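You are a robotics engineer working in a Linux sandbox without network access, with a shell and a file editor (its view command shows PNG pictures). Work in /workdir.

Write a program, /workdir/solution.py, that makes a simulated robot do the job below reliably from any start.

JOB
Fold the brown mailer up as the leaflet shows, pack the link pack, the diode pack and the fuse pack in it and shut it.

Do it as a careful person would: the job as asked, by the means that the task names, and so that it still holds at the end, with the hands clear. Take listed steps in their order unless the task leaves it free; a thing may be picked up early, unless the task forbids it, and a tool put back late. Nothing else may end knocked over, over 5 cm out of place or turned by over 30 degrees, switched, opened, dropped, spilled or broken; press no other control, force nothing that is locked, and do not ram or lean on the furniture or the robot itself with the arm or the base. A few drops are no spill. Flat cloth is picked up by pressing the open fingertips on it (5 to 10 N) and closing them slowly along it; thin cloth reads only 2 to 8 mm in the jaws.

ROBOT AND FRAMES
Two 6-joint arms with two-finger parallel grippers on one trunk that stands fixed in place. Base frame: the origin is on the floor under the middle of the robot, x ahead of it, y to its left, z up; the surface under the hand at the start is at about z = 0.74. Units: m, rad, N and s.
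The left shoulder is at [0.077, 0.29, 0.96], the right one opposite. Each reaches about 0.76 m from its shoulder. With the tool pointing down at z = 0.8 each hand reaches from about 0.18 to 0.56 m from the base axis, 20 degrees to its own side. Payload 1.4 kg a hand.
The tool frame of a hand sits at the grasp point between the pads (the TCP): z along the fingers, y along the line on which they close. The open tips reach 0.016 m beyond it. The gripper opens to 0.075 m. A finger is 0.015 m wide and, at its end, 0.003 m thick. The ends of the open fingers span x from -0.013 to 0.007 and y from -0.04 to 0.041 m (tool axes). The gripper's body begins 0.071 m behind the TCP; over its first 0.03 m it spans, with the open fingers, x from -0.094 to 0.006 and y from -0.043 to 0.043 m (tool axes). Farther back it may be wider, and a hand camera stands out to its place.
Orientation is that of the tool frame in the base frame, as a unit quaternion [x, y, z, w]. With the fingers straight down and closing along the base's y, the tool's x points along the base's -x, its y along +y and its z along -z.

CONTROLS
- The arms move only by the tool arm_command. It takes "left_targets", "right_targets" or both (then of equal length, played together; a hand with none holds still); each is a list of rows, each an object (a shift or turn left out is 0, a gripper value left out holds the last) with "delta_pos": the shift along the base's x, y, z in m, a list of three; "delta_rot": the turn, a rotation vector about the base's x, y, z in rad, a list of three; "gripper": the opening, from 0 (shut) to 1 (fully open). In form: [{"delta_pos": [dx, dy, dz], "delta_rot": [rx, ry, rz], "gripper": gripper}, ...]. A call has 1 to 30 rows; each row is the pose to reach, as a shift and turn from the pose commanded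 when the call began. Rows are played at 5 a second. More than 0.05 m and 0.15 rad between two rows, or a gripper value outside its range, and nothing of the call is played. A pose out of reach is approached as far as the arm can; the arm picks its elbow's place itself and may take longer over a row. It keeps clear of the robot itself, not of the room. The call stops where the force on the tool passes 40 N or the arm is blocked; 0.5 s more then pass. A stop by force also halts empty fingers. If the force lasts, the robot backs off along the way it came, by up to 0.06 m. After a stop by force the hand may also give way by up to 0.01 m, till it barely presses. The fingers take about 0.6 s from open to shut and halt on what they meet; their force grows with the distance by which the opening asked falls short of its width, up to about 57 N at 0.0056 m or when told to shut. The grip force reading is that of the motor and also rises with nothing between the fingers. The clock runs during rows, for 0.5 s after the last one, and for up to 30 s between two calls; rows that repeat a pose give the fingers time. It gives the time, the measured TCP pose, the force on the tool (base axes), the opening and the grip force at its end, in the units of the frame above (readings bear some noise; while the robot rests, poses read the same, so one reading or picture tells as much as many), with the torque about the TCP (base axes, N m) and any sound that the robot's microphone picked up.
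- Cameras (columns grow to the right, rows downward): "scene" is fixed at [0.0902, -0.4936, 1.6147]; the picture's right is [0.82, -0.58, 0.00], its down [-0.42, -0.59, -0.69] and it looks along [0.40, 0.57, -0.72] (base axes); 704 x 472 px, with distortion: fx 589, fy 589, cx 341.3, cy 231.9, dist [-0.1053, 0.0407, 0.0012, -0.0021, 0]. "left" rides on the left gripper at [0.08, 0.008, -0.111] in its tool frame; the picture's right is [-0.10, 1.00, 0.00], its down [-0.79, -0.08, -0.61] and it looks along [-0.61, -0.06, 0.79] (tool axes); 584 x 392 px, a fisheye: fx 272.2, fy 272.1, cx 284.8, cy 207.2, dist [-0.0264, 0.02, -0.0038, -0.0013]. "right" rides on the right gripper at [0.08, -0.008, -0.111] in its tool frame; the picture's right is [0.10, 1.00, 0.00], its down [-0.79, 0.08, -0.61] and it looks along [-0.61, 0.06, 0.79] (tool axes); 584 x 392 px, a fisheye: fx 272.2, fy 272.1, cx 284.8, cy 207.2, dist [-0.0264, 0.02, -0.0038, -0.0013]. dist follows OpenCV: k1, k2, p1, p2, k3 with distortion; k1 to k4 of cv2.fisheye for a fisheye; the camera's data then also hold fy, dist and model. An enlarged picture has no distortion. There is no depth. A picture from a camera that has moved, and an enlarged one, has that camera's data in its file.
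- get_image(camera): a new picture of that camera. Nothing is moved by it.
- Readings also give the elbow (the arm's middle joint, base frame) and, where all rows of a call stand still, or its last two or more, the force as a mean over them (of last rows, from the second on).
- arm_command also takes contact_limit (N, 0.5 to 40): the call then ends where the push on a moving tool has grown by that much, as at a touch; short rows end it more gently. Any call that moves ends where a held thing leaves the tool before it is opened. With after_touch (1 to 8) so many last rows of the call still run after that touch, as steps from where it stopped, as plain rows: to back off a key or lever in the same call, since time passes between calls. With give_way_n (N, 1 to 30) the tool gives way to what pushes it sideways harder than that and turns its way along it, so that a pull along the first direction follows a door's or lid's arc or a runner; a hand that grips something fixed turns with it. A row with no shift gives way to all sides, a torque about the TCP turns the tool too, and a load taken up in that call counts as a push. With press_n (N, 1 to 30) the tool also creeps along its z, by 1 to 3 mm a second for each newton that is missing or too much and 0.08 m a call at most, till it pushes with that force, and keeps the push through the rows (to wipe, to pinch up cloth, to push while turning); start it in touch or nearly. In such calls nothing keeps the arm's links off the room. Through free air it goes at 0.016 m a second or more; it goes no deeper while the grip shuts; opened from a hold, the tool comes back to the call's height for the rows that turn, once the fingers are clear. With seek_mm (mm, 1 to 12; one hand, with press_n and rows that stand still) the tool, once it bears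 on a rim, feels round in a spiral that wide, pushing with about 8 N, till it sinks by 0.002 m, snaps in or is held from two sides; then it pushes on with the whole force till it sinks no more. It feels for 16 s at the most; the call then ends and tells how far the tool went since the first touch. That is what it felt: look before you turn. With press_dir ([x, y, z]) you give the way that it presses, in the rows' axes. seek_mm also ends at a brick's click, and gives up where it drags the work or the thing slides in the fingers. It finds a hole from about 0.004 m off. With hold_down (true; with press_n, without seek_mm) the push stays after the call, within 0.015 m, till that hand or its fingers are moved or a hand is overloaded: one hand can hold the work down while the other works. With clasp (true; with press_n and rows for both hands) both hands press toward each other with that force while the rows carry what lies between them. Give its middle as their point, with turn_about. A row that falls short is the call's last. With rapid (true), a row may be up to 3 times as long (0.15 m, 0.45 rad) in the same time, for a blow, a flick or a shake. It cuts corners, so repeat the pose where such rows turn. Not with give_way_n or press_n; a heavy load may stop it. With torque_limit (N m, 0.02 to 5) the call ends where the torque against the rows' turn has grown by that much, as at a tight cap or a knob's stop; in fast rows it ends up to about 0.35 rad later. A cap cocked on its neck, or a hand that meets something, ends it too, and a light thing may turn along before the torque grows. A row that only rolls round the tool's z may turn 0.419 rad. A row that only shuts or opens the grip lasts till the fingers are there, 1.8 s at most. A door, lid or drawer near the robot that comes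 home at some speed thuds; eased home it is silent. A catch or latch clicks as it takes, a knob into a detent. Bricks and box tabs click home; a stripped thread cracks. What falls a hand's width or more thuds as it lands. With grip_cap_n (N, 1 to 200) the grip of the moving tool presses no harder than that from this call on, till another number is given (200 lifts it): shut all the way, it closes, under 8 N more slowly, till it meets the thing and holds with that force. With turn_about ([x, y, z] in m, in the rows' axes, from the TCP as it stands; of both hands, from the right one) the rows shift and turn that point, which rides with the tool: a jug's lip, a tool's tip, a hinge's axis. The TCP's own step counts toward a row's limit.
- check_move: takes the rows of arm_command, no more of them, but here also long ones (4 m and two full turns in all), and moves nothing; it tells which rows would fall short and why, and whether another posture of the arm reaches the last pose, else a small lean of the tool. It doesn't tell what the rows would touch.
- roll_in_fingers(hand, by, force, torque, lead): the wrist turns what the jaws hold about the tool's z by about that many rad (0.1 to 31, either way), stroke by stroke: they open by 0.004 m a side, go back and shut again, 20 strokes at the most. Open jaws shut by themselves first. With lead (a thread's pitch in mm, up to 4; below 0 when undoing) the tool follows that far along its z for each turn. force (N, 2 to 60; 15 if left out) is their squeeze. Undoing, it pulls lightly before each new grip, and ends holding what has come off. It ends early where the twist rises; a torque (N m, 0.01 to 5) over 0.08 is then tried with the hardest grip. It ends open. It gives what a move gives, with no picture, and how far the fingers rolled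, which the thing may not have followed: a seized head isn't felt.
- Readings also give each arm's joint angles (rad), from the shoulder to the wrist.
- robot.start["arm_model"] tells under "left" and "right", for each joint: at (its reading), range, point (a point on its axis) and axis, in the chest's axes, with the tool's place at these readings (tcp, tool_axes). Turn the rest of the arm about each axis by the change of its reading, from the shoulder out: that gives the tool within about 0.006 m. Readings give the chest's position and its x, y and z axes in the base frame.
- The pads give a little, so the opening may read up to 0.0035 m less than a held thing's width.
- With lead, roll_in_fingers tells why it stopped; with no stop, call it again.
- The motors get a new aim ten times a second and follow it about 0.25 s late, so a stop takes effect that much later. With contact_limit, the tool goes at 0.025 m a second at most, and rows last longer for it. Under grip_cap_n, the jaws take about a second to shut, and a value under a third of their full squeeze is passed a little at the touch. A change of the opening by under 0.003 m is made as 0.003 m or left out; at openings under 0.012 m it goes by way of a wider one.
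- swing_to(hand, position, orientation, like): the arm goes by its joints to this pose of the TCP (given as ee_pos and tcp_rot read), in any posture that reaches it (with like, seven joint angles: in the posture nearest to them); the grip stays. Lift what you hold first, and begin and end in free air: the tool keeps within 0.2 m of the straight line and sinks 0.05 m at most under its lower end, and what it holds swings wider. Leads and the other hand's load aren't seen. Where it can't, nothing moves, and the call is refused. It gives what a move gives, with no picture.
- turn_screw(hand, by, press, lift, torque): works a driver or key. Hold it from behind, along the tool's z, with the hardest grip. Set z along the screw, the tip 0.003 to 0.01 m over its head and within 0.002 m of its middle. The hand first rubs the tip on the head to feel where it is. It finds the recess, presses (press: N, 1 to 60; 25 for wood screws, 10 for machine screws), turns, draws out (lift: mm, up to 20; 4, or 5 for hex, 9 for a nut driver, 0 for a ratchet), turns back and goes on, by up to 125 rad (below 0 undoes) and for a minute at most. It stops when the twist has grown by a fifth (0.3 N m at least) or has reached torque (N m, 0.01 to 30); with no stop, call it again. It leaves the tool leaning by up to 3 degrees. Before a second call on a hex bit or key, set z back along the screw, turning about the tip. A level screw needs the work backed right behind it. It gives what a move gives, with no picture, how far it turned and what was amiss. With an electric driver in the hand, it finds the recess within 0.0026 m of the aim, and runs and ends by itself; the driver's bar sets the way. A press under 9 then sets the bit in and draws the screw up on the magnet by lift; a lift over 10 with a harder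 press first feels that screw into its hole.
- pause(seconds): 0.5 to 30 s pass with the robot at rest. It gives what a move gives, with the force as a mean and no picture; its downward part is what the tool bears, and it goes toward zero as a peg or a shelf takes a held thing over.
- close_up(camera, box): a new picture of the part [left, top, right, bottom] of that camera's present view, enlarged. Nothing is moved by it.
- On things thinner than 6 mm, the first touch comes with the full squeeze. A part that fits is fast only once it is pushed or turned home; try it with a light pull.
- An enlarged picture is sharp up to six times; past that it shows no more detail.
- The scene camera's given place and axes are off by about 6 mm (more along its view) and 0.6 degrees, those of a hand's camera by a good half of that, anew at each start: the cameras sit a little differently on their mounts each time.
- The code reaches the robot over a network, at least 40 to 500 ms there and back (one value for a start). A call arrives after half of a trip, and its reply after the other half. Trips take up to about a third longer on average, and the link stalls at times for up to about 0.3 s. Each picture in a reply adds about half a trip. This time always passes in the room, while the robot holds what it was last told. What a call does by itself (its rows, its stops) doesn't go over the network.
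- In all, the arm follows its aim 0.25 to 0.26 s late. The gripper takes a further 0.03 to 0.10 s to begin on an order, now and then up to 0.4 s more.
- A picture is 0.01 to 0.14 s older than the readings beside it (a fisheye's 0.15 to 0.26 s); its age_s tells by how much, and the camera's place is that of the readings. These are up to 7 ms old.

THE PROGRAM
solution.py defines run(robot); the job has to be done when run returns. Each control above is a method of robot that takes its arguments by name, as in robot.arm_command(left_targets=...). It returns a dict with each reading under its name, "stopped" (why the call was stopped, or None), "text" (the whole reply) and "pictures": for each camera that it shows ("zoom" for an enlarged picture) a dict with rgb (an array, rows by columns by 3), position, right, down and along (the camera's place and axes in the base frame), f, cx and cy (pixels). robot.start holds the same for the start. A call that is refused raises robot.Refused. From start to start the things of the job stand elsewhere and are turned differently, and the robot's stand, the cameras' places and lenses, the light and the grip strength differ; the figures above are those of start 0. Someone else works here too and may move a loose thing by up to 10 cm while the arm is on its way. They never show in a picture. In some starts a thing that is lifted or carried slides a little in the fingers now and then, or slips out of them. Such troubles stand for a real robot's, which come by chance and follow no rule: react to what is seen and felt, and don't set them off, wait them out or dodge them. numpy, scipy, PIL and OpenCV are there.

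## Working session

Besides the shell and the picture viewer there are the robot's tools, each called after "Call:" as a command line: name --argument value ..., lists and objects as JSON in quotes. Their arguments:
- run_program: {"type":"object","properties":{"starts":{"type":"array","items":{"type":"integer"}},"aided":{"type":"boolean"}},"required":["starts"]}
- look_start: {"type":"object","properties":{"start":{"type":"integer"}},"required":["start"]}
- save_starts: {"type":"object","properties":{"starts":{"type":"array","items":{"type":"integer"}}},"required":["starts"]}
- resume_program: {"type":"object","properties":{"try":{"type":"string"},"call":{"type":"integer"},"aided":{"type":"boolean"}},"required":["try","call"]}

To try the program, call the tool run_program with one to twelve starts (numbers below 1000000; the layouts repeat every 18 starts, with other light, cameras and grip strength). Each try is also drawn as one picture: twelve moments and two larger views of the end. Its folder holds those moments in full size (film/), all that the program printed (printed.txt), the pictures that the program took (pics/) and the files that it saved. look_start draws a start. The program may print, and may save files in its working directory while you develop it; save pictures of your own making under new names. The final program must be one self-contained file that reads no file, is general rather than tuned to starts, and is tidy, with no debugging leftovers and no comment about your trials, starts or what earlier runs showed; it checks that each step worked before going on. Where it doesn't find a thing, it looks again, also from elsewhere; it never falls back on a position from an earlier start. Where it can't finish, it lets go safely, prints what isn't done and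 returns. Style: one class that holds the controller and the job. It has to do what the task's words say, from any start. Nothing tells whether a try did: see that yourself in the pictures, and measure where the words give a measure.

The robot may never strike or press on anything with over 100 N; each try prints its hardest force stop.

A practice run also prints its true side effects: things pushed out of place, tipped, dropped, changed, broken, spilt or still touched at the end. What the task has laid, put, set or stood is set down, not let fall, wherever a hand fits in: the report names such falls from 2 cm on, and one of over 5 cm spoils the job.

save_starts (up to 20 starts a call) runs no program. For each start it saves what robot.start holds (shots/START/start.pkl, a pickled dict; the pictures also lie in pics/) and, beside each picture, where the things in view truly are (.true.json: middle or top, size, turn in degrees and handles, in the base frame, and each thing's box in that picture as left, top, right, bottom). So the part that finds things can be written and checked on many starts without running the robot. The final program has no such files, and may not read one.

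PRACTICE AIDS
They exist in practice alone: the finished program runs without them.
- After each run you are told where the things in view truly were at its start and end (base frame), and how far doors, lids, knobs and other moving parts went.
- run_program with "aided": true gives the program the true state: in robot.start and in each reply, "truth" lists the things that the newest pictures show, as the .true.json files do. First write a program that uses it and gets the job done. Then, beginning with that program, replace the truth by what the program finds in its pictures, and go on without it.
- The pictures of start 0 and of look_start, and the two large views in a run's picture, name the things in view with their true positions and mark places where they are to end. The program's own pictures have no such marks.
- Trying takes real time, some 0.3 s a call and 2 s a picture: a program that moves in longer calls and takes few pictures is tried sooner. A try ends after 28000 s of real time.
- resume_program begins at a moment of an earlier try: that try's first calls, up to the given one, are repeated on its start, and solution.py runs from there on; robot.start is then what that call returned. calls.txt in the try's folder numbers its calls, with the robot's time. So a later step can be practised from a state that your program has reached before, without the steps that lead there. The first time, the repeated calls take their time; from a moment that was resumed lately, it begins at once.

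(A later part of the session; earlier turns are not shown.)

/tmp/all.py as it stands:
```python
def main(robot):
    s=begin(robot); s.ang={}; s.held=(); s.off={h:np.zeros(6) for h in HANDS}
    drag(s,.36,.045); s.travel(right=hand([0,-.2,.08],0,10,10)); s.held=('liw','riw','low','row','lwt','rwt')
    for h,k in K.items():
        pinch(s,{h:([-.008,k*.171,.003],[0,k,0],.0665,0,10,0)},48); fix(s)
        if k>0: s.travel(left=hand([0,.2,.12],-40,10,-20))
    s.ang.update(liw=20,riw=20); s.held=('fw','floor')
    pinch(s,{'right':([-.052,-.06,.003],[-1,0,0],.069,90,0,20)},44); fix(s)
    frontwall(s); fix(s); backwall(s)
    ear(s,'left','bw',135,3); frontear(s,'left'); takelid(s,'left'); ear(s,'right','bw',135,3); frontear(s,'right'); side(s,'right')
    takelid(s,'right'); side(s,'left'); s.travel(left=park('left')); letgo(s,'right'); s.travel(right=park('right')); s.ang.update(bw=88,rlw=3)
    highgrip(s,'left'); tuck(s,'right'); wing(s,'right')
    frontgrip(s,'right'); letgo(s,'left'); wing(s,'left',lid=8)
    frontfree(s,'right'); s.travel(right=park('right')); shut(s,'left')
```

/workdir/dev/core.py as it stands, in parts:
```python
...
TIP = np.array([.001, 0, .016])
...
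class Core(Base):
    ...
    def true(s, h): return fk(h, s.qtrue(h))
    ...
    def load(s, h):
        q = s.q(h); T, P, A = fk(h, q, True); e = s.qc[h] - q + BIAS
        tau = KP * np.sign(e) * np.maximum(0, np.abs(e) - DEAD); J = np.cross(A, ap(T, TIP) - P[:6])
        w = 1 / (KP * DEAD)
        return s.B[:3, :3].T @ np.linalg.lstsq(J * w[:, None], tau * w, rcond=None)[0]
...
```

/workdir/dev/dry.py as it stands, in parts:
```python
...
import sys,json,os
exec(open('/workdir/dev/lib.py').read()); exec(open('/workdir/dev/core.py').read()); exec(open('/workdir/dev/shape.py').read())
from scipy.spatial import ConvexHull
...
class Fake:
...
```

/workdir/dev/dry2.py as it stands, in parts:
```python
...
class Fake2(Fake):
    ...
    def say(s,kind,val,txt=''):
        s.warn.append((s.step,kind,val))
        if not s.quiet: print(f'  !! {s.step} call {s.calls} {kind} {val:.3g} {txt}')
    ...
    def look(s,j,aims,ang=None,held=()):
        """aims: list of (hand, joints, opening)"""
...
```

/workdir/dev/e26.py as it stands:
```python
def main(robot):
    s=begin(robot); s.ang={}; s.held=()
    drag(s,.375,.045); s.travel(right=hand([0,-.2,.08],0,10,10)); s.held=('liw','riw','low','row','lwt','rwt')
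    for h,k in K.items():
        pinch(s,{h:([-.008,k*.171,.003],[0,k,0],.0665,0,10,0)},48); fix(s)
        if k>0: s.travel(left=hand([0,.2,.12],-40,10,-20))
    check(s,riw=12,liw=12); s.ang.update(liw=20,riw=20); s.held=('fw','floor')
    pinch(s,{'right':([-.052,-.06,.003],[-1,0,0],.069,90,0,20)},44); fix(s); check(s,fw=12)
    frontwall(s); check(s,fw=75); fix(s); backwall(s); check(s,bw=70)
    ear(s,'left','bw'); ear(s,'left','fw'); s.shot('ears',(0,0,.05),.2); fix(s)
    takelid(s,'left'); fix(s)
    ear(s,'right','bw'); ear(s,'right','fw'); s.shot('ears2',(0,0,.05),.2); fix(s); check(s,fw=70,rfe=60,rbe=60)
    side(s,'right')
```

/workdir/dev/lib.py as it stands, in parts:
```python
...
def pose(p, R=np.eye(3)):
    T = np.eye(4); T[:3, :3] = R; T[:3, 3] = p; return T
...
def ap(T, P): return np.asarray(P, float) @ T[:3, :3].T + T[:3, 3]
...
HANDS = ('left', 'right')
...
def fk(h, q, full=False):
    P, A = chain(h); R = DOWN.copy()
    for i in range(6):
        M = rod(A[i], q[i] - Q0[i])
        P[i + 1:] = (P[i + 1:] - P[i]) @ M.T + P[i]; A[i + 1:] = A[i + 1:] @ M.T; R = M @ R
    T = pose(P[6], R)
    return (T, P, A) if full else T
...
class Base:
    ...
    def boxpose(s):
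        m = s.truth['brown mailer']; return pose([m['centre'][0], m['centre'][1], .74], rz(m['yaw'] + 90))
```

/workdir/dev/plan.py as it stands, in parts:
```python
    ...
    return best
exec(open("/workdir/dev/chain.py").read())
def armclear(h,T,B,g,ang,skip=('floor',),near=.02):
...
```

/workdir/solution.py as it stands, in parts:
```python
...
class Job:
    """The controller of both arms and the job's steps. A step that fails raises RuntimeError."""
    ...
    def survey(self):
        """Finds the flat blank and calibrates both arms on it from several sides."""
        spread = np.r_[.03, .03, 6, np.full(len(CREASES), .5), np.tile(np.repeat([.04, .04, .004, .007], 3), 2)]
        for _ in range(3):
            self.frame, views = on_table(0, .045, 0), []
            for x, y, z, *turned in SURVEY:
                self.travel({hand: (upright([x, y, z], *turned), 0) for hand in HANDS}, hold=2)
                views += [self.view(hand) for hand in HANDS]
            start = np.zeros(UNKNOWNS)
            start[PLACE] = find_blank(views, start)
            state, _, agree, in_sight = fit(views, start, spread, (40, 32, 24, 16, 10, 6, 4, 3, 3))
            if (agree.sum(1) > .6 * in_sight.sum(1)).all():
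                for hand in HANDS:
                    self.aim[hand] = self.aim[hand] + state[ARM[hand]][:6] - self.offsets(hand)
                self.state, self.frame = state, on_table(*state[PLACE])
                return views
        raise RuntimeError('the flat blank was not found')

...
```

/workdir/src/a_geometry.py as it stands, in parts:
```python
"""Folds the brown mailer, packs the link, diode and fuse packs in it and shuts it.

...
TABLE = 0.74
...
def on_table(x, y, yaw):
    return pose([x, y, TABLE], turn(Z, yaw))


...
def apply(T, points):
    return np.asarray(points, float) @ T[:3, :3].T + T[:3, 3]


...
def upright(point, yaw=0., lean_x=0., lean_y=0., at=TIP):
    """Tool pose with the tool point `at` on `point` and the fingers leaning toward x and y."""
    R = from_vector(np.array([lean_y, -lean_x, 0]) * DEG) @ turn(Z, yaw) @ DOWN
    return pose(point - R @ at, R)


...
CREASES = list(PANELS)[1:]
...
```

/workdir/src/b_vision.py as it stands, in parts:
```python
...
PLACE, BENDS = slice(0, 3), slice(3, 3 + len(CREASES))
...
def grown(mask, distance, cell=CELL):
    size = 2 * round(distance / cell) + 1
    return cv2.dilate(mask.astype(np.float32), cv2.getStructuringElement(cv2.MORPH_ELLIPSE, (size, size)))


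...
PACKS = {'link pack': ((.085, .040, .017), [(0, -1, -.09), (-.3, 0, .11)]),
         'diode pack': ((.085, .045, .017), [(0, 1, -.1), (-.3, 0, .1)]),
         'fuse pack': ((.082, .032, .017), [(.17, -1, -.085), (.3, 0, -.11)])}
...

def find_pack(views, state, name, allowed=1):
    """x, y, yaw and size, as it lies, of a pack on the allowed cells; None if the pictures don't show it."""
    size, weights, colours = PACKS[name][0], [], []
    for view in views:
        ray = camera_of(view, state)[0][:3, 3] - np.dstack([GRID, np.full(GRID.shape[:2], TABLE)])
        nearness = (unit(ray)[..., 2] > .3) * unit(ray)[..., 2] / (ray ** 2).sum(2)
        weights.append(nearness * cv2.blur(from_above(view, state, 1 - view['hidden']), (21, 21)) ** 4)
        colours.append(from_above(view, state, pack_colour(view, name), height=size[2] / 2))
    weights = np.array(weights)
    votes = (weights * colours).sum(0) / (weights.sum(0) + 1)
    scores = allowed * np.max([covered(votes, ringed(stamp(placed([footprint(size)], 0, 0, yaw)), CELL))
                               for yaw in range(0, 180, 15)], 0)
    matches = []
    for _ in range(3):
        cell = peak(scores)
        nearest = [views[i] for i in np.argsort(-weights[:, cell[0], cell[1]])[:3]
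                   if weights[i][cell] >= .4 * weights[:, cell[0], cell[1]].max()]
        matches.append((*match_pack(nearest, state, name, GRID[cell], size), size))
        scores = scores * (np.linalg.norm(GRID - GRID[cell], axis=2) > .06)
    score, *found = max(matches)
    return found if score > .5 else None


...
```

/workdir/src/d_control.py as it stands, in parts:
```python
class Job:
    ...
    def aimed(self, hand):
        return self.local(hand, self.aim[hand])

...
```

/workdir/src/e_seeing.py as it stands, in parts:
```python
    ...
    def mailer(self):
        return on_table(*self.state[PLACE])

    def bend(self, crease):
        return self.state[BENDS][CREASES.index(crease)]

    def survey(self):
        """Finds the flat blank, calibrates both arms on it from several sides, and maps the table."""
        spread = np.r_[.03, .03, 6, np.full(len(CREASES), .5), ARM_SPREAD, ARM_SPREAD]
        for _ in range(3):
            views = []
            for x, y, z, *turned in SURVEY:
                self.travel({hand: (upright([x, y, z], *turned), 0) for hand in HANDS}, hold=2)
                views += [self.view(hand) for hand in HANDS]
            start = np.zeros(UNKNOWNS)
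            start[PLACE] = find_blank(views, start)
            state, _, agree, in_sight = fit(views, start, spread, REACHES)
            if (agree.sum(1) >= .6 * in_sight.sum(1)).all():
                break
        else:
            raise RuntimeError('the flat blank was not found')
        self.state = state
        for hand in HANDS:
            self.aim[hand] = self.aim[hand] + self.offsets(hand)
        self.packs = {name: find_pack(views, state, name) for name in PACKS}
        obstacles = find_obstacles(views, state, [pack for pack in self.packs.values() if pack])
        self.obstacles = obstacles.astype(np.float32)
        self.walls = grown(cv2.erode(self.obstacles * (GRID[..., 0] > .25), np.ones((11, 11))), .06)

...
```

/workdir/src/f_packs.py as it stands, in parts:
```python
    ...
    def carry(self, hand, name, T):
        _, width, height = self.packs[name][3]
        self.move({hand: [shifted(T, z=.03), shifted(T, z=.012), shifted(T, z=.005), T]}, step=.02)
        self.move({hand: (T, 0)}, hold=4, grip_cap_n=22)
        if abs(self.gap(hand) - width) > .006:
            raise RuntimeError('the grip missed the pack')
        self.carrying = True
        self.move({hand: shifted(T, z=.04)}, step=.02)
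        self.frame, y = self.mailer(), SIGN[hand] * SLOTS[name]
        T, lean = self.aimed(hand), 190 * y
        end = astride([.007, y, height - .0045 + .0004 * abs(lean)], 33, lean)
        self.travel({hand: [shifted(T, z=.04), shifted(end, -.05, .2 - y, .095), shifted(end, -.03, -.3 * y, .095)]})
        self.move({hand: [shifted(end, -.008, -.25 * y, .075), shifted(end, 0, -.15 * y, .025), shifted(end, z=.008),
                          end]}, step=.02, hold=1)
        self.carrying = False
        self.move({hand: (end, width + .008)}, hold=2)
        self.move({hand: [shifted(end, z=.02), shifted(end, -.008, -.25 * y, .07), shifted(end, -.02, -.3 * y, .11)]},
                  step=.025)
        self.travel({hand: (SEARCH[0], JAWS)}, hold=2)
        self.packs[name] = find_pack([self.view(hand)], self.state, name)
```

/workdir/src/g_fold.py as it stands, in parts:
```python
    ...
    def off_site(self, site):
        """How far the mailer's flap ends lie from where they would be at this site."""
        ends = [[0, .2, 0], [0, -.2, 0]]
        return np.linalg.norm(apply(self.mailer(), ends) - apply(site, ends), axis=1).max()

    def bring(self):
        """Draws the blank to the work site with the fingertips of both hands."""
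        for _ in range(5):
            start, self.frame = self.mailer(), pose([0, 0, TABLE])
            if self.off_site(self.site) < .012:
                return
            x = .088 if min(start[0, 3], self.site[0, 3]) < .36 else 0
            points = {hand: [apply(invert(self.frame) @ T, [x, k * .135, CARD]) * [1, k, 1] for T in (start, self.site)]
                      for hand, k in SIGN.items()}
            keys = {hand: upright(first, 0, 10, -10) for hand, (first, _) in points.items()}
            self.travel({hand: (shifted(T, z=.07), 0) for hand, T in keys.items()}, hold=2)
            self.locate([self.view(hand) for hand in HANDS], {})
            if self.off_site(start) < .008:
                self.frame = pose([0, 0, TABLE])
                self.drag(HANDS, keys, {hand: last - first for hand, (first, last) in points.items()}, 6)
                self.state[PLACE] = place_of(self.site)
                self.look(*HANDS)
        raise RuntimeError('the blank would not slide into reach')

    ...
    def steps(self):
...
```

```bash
                           for angle, (T, axes) in zip(angles, map(push_at, angles))]}
            if holder_push:
                other, T, push = self.holder
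                keys[other] = [(T, 0, push + holder_push(angle)) for angle in angles]
            self.move(keys, step=.011, angle=.12, hold=int(5 * seconds) * (last == stages[-1]))
            T, axes = push_at(last)
            lead = np.clip(lead + .8 * axes.T @ (apply(T, TIP) - self.tip(hand)), -.015, .015)

    def ease_off(self, hand, push_at, forces, away):
        """Lets a flap spring back against the fingertips and takes them away."""
        keys = [(push_at(angle)[0], 0, push_at(angle)[1][:, 2] * force) for angle, force in forces]
        self.move({hand: keys + [shifted(keys[-1][0], *away)]}, step=.02, angle=.14)

    def take_lid_high(self, hand):
        T = wing_grip(88, 0, .188, .081, 116)
        self.travel({hand: [(shifted(T, -.08, .09, .04), .045), shifted(T, 0, .085, .04)]})
        self.move({hand: [backed(T, .02), T]}, step=.025)
        self.take_hold(hand, T, [0, 0, -12])

    def take_front(self, hand):
        T = upright([-.0565, .062, .044], -90, 0, -36)
        self.travel({hand: (shifted(T, z=.06), .034)})
        self.move({hand: T}, step=.02)
        self.take_hold(hand, T, [0, 0, -8])

    def fold_tuck(self, hand):
        start = shifted(tuck_push(0)[0], .022)
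        self.travel({hand: [(shifted(start, -.05, .12), 0), shifted(start, 0, .09, .01)]})
        self.move({hand: start}, step=.025)
        self.sweep(hand, tuck_push, lambda angle: np.interp(angle, [0, 15, 45, 90, 130], [.6, 1.9, 3, 3.9, 4.6]),
                   (0, 40, 75, 105, 126, 126), 5, lambda angle: np.interp(angle, [0, 20, 60, 120], [0, 2, 2.5, 0]) * X)
        self.ease_off(hand, tuck_push, ((105, 1.5), (80, 0), (55, 0)), (-.01, .115, 0))
        self.look(hand, expected={'tuck': 78})

    def fold_wing(self, hand):
        def push_at(angle):
            return wing_push(angle, lid_give)

        lid_give = 0 if apply(self.holder[1], TIP)[0] > 0 else 8
        start = shifted(push_at(0)[0], .018)
        self.travel({hand: (shifted(start, 0, .04, .03), 0)})
        self.move({hand: start}, step=.025)
        self.sweep(hand, push_at, lambda angle: .5 + .015 * angle, (0, 70, 125, 155), 3.5)
        self.ease_off(hand, push_at, ((130, .8), (100, 0), (70, 0)), (-.03, .05, .02))
        self.look(hand, expected={f'{hand} wing': 90})

    def shut(self, hand):
        """Pinches the tuck flap to the lid, leads it in behind the front wall and presses the lid down."""
        lead = np.zeros(3)

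        def stage(keys, gain=.8, **options):
            self.move({hand: [(shifted(T, *lead), gap, push) for T, gap, push in keys]}, **options)
            lead[:] = np.clip(lead + gain * (apply(keys[-1][0], TIP) - self.tip(hand)), -.015, .015)

        start, gap, _ = tuck_pinch(0, 66, .042, -5, 40, 0, .06)
        self.travel({hand: [(shifted(start, -.05, .04, .03), gap), shifted(start, z=.015)]})
        stage([tuck_pinch(0, 80, .042, -5, 40, 0, .058), tuck_pinch(3, 97, .04, -5, 39, 1, .054),
               tuck_pinch(6, 110, .038, -5, 38, 1.5, .046)], step=.007, grip_cap_n=14)
        stage([tuck_pinch(9, 118, .037, -5, 37, 1.5), tuck_pinch(13, 122, .036, -5, 36, 2)], step=.006, hold=1)
        stage([tuck_pinch(24, 122, .036, -3, 30, 2), tuck_pinch(36, 122, .036, 5, 24, 2)], step=.009)
        stage([tuck_pinch(46, 122, .036, 15, 20, 1.5), tuck_pinch(56, 121, .036, 24, 18, 1.5)], step=.009)
        stage([tuck_pinch(68, 118, .036, 32, 18, 1.5)], gain=.5, step=.008)
        stage([lid_press(69, 26, 2, .032, .046), lid_press(71, 15, 2.5, .028, .055), lid_press(75, 4, 3, .026, .06)],
              gain=0, step=.006)
        stage([lid_press(83, -4, 4, .025, .06), lid_press(92, -8, 6, .024, .06), lid_press(92, -8, 10, .024, .06)],
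              step=.008, hold=2)
        self.wait(12)
        self.unpin(hand)
        self.look(*HANDS, expected={'lid': 90, 'tuck': 90, 'left wing': 90, 'right wing': 90})

    # ------------------------------------------------------------------ the job

    def until_bent(self, crease, angle, step, *arguments):
        """Repeats a step till the crease is seen to stay bent by this angle."""
        for _ in range(3):
            if self.bend(crease) >= angle:
                return
            step(*arguments)
        if self.bend(crease) < angle:
            raise RuntimeError(f'the {crease} would not stay folded')

    def fold_ears(self, hand):
        self.until_bent(f'{hand} back ear', 60, self.fold_back_ear, hand)
        self.until_bent(f'{hand} front ear', 60, self.fold_front_ear, hand)

    def steps(self):
        return [('find the blank', [self.survey]),
                ('make room', [self.clear_site]),
                ('bring the blank', [self.bring]),
                ('lift the left flap', [self.until_bent, 'left inner', 12, self.lift_flap, LEFT]),
                ('lift the right flap', [self.until_bent, 'right inner', 12, self.lift_flap, RIGHT]),
                ('lift the front', [self.until_bent, 'front', 12, self.lift_front]),
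                ('raise the front', [self.until_bent, 'front', 75, self.raise_front]),
                ('raise the back', [self.raise_back]),
                ('shift', [self.shift_tray]),
                ('left ears', [self.fold_ears, LEFT]),
                ('take lid left', [self.take_lid, LEFT]),
                ('right ears', [self.fold_ears, RIGHT]),
                ('right side', [self.until_bent, 'right top', 60, self.roll_side, RIGHT]),
                ('take lid right', [self.take_lid, RIGHT]),
                ('left ears again', [self.fold_ears, LEFT]),
                ('left side', [self.until_bent, 'left top', 60, self.roll_side, LEFT]),
                ('let go', [self.let_go]),
                *((f'pack the {name}', [self.pack, name]) for name in PACKS),
                ('take lid high', [self.take_lid_high, LEFT]),
                ('tuck', [self.until_bent, 'tuck', 50, self.fold_tuck, RIGHT]),
                ('right wing', [self.until_bent, 'right wing', 60, self.fold_wing, RIGHT]),
                ('take front', [self.take_front, RIGHT]),
                ('left wing', [self.until_bent, 'left wing', 60, self.fold_wing, LEFT]),
                ('let go front', [self.let_go]),
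                ('shut', [self.shut, LEFT])]
E
python3 - <<'E'
p='/workdir/src/b_vision.py'; s=open(p).read()
s=s.replace("def fit(views","REACHES = (40, 32, 24, 16, 10, 6, 4, 3, 3)\n\n\ndef fit(views"); open(p,'w').write(s)
p='/workdir/src/c_poses.py'; s=open(p).read()
s=s.replace("SLACK =","SEARCH = [upright([0, .03, .15], -10, 0, -10), upright([.03, .24, .13], 10, 10, 0), upright([.13, .22, .13], 0, 30, 0),\n          upright([-.08, .2, .13], -30, -15, -10)]\nSLACK ="); open(p,'w').write(s)
E
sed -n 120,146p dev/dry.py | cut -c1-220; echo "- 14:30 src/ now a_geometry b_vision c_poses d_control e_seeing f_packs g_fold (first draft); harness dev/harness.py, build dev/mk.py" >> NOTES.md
```

```text
                    for n in PANELS:
                        if n not in getattr(c,'held',()): d[n]=min(d.get(n,(99,0)),(round(pdist(C,F,n).min()),i))
                d={n:v for n,v in d.items() if v[0]<7}
                if d: print(f'  .. near {h} call {c.n+1} /{N}',d)
        if worst[0]<.033: print(f'  !! aimed gap {worst[0]*1000:.0f} call {c.n+1} row {worst[1]}/{N}')
    def swing_to(s,hand,position,orientation,like=None):
        s.c[hand]=pose(position,Rot.from_quat(orientation).as_matrix()); s.qc[hand]=np.delete(like,2); s.goto(hand,s.c[hand]); s.t+=2; s.check(); return s.reply()
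    def arm_command(s,left_targets=None,right_targets=None,**kw):
        rows={h:x for h,x in zip(HANDS,(left_targets,right_targets)) if x}; c0=dict(s.c); N=len(next(iter(rows.values())))
        for i in range(N):
            for h in rows:
                r=rows[h][i]; T=pose(c0[h][:3,3]+r['delta_pos'],rv(r['delta_rot'])@c0[h][:3,:3])
                assert np.linalg.norm(T[:3,3]-s.c[h][:3,3])<=.05 and np.linalg.norm(log(T[:3,:3]@s.c[h][:3,:3].T))<=.15
                s.c[h]=T; s.goto(h,T); s.g[h]=r.get('gripper',s.g[h])
            s.t+=.2
            if i%4==3 or i==N-1: s.check()
        s.t+=.8; return s.reply()
    def pause(s,seconds): s.t+=seconds; return s.reply()
    def get_image(s,camera): r=s.reply(); r['pictures']={camera:s.start['pictures'][camera]}; return r
    def close_up(s,camera,box): r=s.reply(); r['pictures']={'zoom':s.start['pictures'][camera]}; return r
if __name__=='__main__':
    os.makedirs('/tmp/dry',exist_ok=True); os.chdir('/tmp/dry')
    ns={}; exec(open('/workdir/solution.py').read(),ns); f=Fake(int(sys.argv[1]))
    if len(sys.argv)<3: ns['Core'].tell=lambda *a,**k:None
    st=ns.get('STATE')
    if st: f.q={h:np.delete(st['r'][h+'_joint angles'],2) for h in HANDS}; f.qc=dict(st['qc']); f.c=dict(st['cmd']); f.g=dict(st['grip']); f.truth=list(st['truth'].values()); f.start=dict(f.reply(),pictures=f.start['pict
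    ns['run'](f); print('dry ok, t=',round(f.t))
```

```bash
cd /workdir; cat > dev/dry3.py <<'E'
"""dry3.py LAYOUT [x y [trayx]] : dry run of src/*.py with stubbed vision"""
import glob,pickle
exec(open('/workdir/dev/dry2.py').read().split("if __name__")[0])
ns={}; exec(''.join(open(f).read() for f in sorted(glob.glob('/workdir/src/*.py'))),ns); N=type('N',(),{k:staticmethod(v) if callable(v) and not isinstance(v,type) else v for k,v in ns.items() if not k.startswith('__')})
class Dry(N.Job):
    def __init__(s,f,place=None): s.f=f; s.aims=[]; s.opening={h:1 for h in HANDS}; s.fixed=place; s.rec=[]; s.fakegap=None; N.Job.__init__(s,f)
    def servo_pose(s,h,q,w): s.aims.append((h,q)); s.rec.append((s.f.step,h,q,w)); return N.Job.servo_pose(s,h,q,w)
    def play(s,rows,options):
        A=[]; it=iter(s.aims)
        for row in rows:
            for h,(T,g) in row.items():
                if g is not None: s.opening[h]=min(1,g/.075)
                a=next(it,None)
                if a: A.append((*a,s.opening[h]))
        s.aims=[]; fr=s.frame; s.frame=s.mailer(); quick=len(A)>0 and getattr(s,'intravel',False)
        s.f.look(s,A[::2]+A[1::2][-1:] if len(rows[0])==1 else A,{c:s.bend(c) for c in N.CREASES} if quick else None); s.frame=fr
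        N.Job.play(s,rows,options); s.reading['text']='click'
    def travel(s,*a,**k): s.intravel=True; N.Job.travel(s,*a,**k); s.intravel=False
    def gap(s,h): return s.fakegap or (.064 if s.f.step.startswith('lift') else .002)
    def view(s,h): return None
    def locate(s,views,expected):
        for c,a in expected.items(): s.state[N.BENDS][N.CREASES.index(c)]=a[0] if isinstance(a,tuple) else a
        s.frame=s.mailer()
    def survey(s):
        T={t['name']:t for t in s.f.truth}; m=T['brown mailer']; s.state[N.PLACE]=[*m['centre'][:2],m['yaw']+90]
        for x,y,z,*t in N.SURVEY: N.Job.travel(s,{h:(N.upright([x,y,z],*t),0) for h in HANDS})
        s.true={n:[*T[n]['centre'][:2],T[n]['yaw'],N.PACKS[n][0]] for n in N.PACKS}; s.packs=dict(s.true); ns['find_pack']=lambda v,st,n,*a:s.true[n]
        G=N.GRID; y0=m['centre'][1]; s.obstacles=((G[...,0]<.2)|(G[...,1]>y0+.39)|((G[...,0]>max(.63,m['centre'][0]+.305))&(abs(G[...,1]-y0)<.2))|((G[...,1]<y0-.345)&(G[...,0]>.27)&(G[...,0]<.56)&(G[...,1]>y0-.36))|((G[...,1]<y0-.42)&(G[...,0]>.62))).astype(np.float32)
        s.walls=N.grown(cv2.erode(s.obstacles*(G[...,0]>.25),np.ones((11,11))),.06)
        if s.fixed:
            s.state[N.PLACE]=[*s.fixed[:2],0]; s.site=s.mailer(); s.walls*=0
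            for n,p in zip(N.PACKS,((.45,-.25),(.4,-.27),(.45,.33))): s.packs[n]=s.true[n]=[*p,0,N.PACKS[n][0]]
    def clear_site(s):
        if not s.fixed: N.Job.clear_site(s); print('  site',s.site[:2,3].round(3))
    def slide(s,name,hand,press,shift):
        print('  slide',name,np.round(s.true[name][:3],2),np.round(shift,3),hand,'lean',round(np.degrees(np.arccos(-press[2,2])))); N.Job.slide(s,name,hand,press,shift)
        s.packs[name]=s.true[name]=[s.true[name][0]+shift[0],s.true[name][1]+shift[1],*s.true[name][2:]]
    def carry(s,hand,name,T):
        s.fakegap=s.packs[name][3][1]; N.Job.carry(s,hand,name,T); s.fakegap=None; s.packs[name]=s.true[name]=[*ap(s.mailer(),[.007,N.SLOTS[name],0])[:2],0,N.PACKS[name][0]]
    def withdraw(s,h): raise
def dry(n,place=None,quiet=False,only=None):
    f=Fake2(n,quiet); j=Dry(f,place)
    if place and len(place)>2: ns['TRAY_X']=place[2]
    for name,(step,*a) in j.steps():
        f.step=name
        if only and not only(name,j): continue
        try: step(*a)
        except RuntimeError as e: f.say('ERROR '+str(e),0)
    return f,j
if __name__=='__main__':
    f,j=dry(int(sys.argv[1]),[float(a) for a in sys.argv[2:]]); print('t',round(f.t),'calls',f.calls); pickle.dump(j.rec,open('/tmp/rec.pkl','wb'))
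E
time python3 dev/dry3.py 0 .375 .045 .375 2>&1 | tail -60
```

```text
Traceback (most recent call last):
  File "/workdir/dev/dry3.py", line 3, in <module>
    exec(open('/workdir/dev/dry2.py').read().split("if __name__")[0])
    ~~~~^^^^^^^^^^^^^^^^^^^^^^^^^^^^^^^^^^^^^^^^^^^^^^^^^^^^^^^^^^^^^
  File "<string>", line 2
    src=open('/workdir/dev/dry.py').read(); exec(src[:src.index("
                                                                ^
SyntaxError: unterminated string literal (detected at line 2)
real	0m0.056s
user	0m0.046s
sys	0m0.007s
```

```bash
cd /workdir; sed -i 's/\.split("if __name__")\[0\])/.split("\\nif __name__")[0])/' dev/dry3.py; time python3 dev/dry3.py 0 .375 .045 .375 2>&1 | tail -60
```

```text
  !! lift the left flap call 7 ERROR the left hand cannot reach that far 0 
  !! lift the right flap call 7 ERROR the right hand cannot reach that far 0 
  !! lift the front call 8 deck right -81 
  !! lift the front call 9 deck right -127 
  !! lift the front call 10 deck right -150 
  !! lift the front call 11 deck right -156 
  !! lift the front call 12 deck right -157 
  !! lift the front call 12 elbow right -0.134 row 6/8
  !! lift the front call 13 deck right -150 
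  !! lift the front call 13 elbow right -0.136 row 3/8
  !! lift the front call 14 deck right -150 
  !! lift the front call 15 deck right -66.6 
  !! pack the link pack call 116 near right tuck -5.5 row 2/4
  !! pack the link pack call 117 near right tuck -5.38 row 0/4
  !! pack the diode pack call 126 near right tuck -5.48 row 3/4
  !! pack the diode pack call 127 near right tuck -5.38 row 0/4
  !! pack the fuse pack call 136 near left tuck -5.5 row 2/4
  !! pack the fuse pack call 137 near left tuck -5.36 row 0/4
  !! left wing call 169 elbow left -0.00588 row 1/3
t 488 calls 184
real	0m14.704s
user	0m13.544s
sys	0m0.249s
```

```bash
cd /workdir; python3 - <<'E'
p='src/g_fold.py'; s=open(p).read()
s=s.replace("""            start, self.frame = self.mailer(), pose([0, 0, TABLE])
            if self.off_site(self.site) < .012:
                return
""","""            if self.off_site(self.site) < .012:
                return
            start, self.frame = self.mailer(), pose([0, 0, TABLE])
""")
open(p,'w').write(s)
p='src/c_poses.py'; s=open(p).read()
s=s.replace("upright([0, .03, .15], -10, 0, -10)","upright([-.02, .03, .13], -85, 0, -10)"); open(p,'w').write(s)
p='src/e_seeing.py'; s=open(p).read()
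s=s.replace("        self.state = state\n","        self.state, self.frame = state, on_table(*state[PLACE])\n"); open(p,'w').write(s)
p='dev/dry3.py'; s=open(p).read()
s=s.replace("s.site=s.mailer();","s.frame=s.site=s.mailer();"); open(p,'w').write(s)
E
python3 dev/dry3.py 0 .375 .045 .375 2>&1 | tail -30
cat > /tmp/reg.py <<'E'
exec(open('/workdir/dev/dry.py').read().split("if __name__")[0]); import io,contextlib
os.chdir('/tmp/dry'); ns={}
exec(''.join(open('/workdir/dev/'+x).read() for x in['lib.py','core.py','shape.py','cal_0.py','chain.py'])+open('/tmp/all.py').read().replace('.36,.045','.375,.045'),ns); ns['fix']=lambda s:setattr(s,'B',s.boxpose())
f=Fake(0); old=[]
def watch(c,aims):
    fn=[x.function for x in __import__('inspect').stack() if x.function not in('watch','move','travel','go','<module>','run','main')]
    for h,A in aims.items(): old.append((fn[-1] if fn else 'main',h,np.array([a[0] for a in A]),c.push[h].copy(),c.n))
f.watch=watch; f.check=lambda:0
with contextlib.redirect_stdout(io.StringIO()): ns['run'](f)
new=pickle.load(open('/tmp/rec.pkl','rb'))
def feat(h,q): T=fk(h,q); return np.r_[ap(T,TIP),ap(T,[0,0,-.1]),ap(T,[.1,0,0])]
NF={h:np.array([feat(h,q) for _,k,q,_ in new if k==h]) for h in HANDS}; NW={h:np.array([w[:3] for _,k,q,w in new if k==h]) for h in HANDS}
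for fn,h,Q,push,n in old:
    d=np.abs(NF[h]-feat(h,Q[-1])).max(1)*1000; c=d+np.abs(NW[h]-push).max(1); i=c.argmin()
    if c[i]>.6: print(fn,n,h,'pose',d[i].round(1),'force',push.round(1),NW[h][i].round(1))
E
python3 /tmp/reg.py
```

```text
  !! pack the link pack call 132 near right tuck -0.717 row 3/7
  !! pack the diode pack call 142 near right tuck -1.24 row 3/7
  !! pack the fuse pack call 152 near left tuck -0.825 row 3/7
  !! left wing call 185 elbow left -0.00588 row 1/3
t 532 calls 200
drag 2 left pose 50.9 force [ 0.  0. -6.] [0. 0. 0.]
drag 2 right pose 46.4 force [ 0.  0. -6.] [-0.6  1.2  0. ]
drag 3 left pose 39.3 force [0. 0. 0.] [ 0.  -1.4 -0.8]
drag 3 right pose 39.3 force [0. 0. 0.] [ 0.   1.4 -0.8]
main 4 right pose 28.6 force [0. 0. 0.] [0. 0. 0.]
pinch 8 left pose 11.7 force [  0.   0. -22.] [  0.   0. -14.]
pinch 9 left pose 8.8 force [  0.   0. -22.] [  0.   0. -14.]
pinch 10 left pose 26.1 force [  0.   0. -22.] [  0.   0. -22.]
pinch 11 left pose 22.5 force [0. 0. 0.] [0. 0. 0.]
main 12 left pose 25.8 force [0. 0. 0.] [0. 0. 0.]
pinch 16 right pose 10.5 force [  0.   0. -22.] [  0.   0. -14.]
pinch 17 right pose 8.8 force [  0.   0. -22.] [  0.   0. -14.]
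pinch 18 right pose 31.1 force [  0.   0. -22.] [  0.   0. -22.]
pinch 19 right pose 20.4 force [0. 0. 0.] [0. 0. 0.]
pinch 23 right pose 8.7 force [  0.   0. -22.] [  0.   0. -14.]
pinch 24 right pose 8.8 force [  0.   0. -22.] [  0.   0. -14.]
pinch 25 right pose 42.3 force [  0.   0. -22.] [  0.   0. -22.]
pinch 26 right pose 21.5 force [0. 0. 0.] [0. 0. 0.]
backwall 45 right pose 1.5 force [-2.  0. -8.] [-1.9  0.  -8.1]
backwall 47 right pose 2.4 force [-1.5  0.  -8. ] [-1.   0.  -7.2]
takelid 59 left pose 2.9 force [0. 0. 0.] [0. 0. 0.]
takelid 60 left pose 2.9 force [0. 0. 0.] [0. 0. 0.]
takelid 61 left pose 2.9 force [0. 0. 0.] [0. 0. 0.]
takelid 62 left pose 2.9 force [ -2.   0. -18.] [ -2.5   0.  -18. ]
takelid 62 right pose 2.4 force [0. 0. 0.] [0. 0. 0.]
takelid 63 right pose 2.4 force [0. 0. 0.] [0. 0. 0.]
side 84 right pose 2.0 force [  0.   0. -16.] [  0.   0. -16.]
side 85 right pose 3.0 force [  0.   0. -21.] [  0.   0. -19.]
takelid 88 right pose 2.9 force [0. 0. 0.] [0. 0. 0.]
takelid 89 right pose 2.9 force [0. 0. 0.] [0. 0. 0.]
takelid 90 right pose 2.9 force [0. 0. 0.] [0. 0. 0.]
takelid 91 left pose 2.9 force [0. 0. 0.] [0. 0. 0.]
takelid 91 right pose 2.9 force [ -2.   0. -18.] [ -2.5   0.  -18. ]
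takelid 92 left pose 2.9 force [0. 0. 0.] [0. 0. 0.]
side 102 left pose 2.0 force [  0.   0. -16.] [  0.   0. -16.]
side 103 left pose 3.0 force [  0.   0. -21.] [  0.   0. -19.]
letgo 107 right pose 2.9 force [0. 0. 0.] [0. 0. 0.]
letgo 108 right pose 2.9 force [0. 0. 0.] [0. 0. 0.]
shut 152 left pose 5.1 force [0. 0. 0.] [0. 0. 0.]
```

```bash
cd /workdir; sed -i 's/upright(\[-.02, .03, .13\], -85, 0, -10)/upright([-.035, .03, .13], -80, 3, -10)/' src/c_poses.py; sed -i 's/shifted(end, -.02, -.3 \* y, .11)/shifted(end, -.035, -.3 * y, .11)/' src/f_packs.py
cat > /tmp/sw.py <<'E'
exec(open('/workdir/dev/dry3.py').read().split("\nif __name__")[0])
Dry.tip=lambda s,h,at=N.TIP: N.apply(s.aimed(h),at)
for a in sys.argv[1:]:
    p=[float(x) for x in a.split(',')]; f,j=dry(0,p,True,lambda n,j:not n.startswith('pack')); W={}
    for st,k,v in f.warn: W[st,k]=min(W.get((st,k),99),v)
    print(p,'; '.join(f'{st}:{k} {v:.2g}' for (st,k),v in W.items()))
E
(python3 /tmp/sw.py .33,.045,.39 .35,.045,.41 .38,.0,.39 .38,.08,.37 > /tmp/o1 &  python3 /tmp/sw.py .38,.12,.39 .33,.12,.39 .33,.0,.38 .40,.045,.42 > /tmp/o2; wait); cat /tmp/o1 /tmp/o2
```

```text
[0.33, 0.045, 0.39] lift the front:deck right -13; raise the front:deck right -21
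[0.35, 0.045, 0.41] lift the front:deck right 4.6; raise the front:deck right -5.5
[0.38, 0.0, 0.39] Traceback (most recent call last):
  File "/tmp/sw.py", line 4, in <module>
    p=[float(x) for x in a.split(',')]; f,j=dry(0,p,True,lambda n,j:not n.startswith('pack')); W={}
                                            ~~~^^^^^^^^^^^^^^^^^^^^^^^^^^^^^^^^^^^^^^^^^^^^^^
  File "<string>", line 47, in dry
  File "<string>", line 1410, in until_bent
  File "<string>", line 1362, in fold_tuck
  File "<string>", line 1335, in sweep
TypeError: cannot unpack non-iterable NoneType object
Traceback (most recent call last):
  File "/tmp/sw.py", line 4, in <module>
    p=[float(x) for x in a.split(',')]; f,j=dry(0,p,True,lambda n,j:not n.startswith('pack')); W={}
                                            ~~~^^^^^^^^^^^^^^^^^^^^^^^^^^^^^^^^^^^^^^^^^^^^^^
  File "<string>", line 47, in dry
  File "<string>", line 1410, in until_bent
  File "<string>", line 1362, in fold_tuck
  File "<string>", line 1335, in sweep
TypeError: cannot unpack non-iterable NoneType object
```

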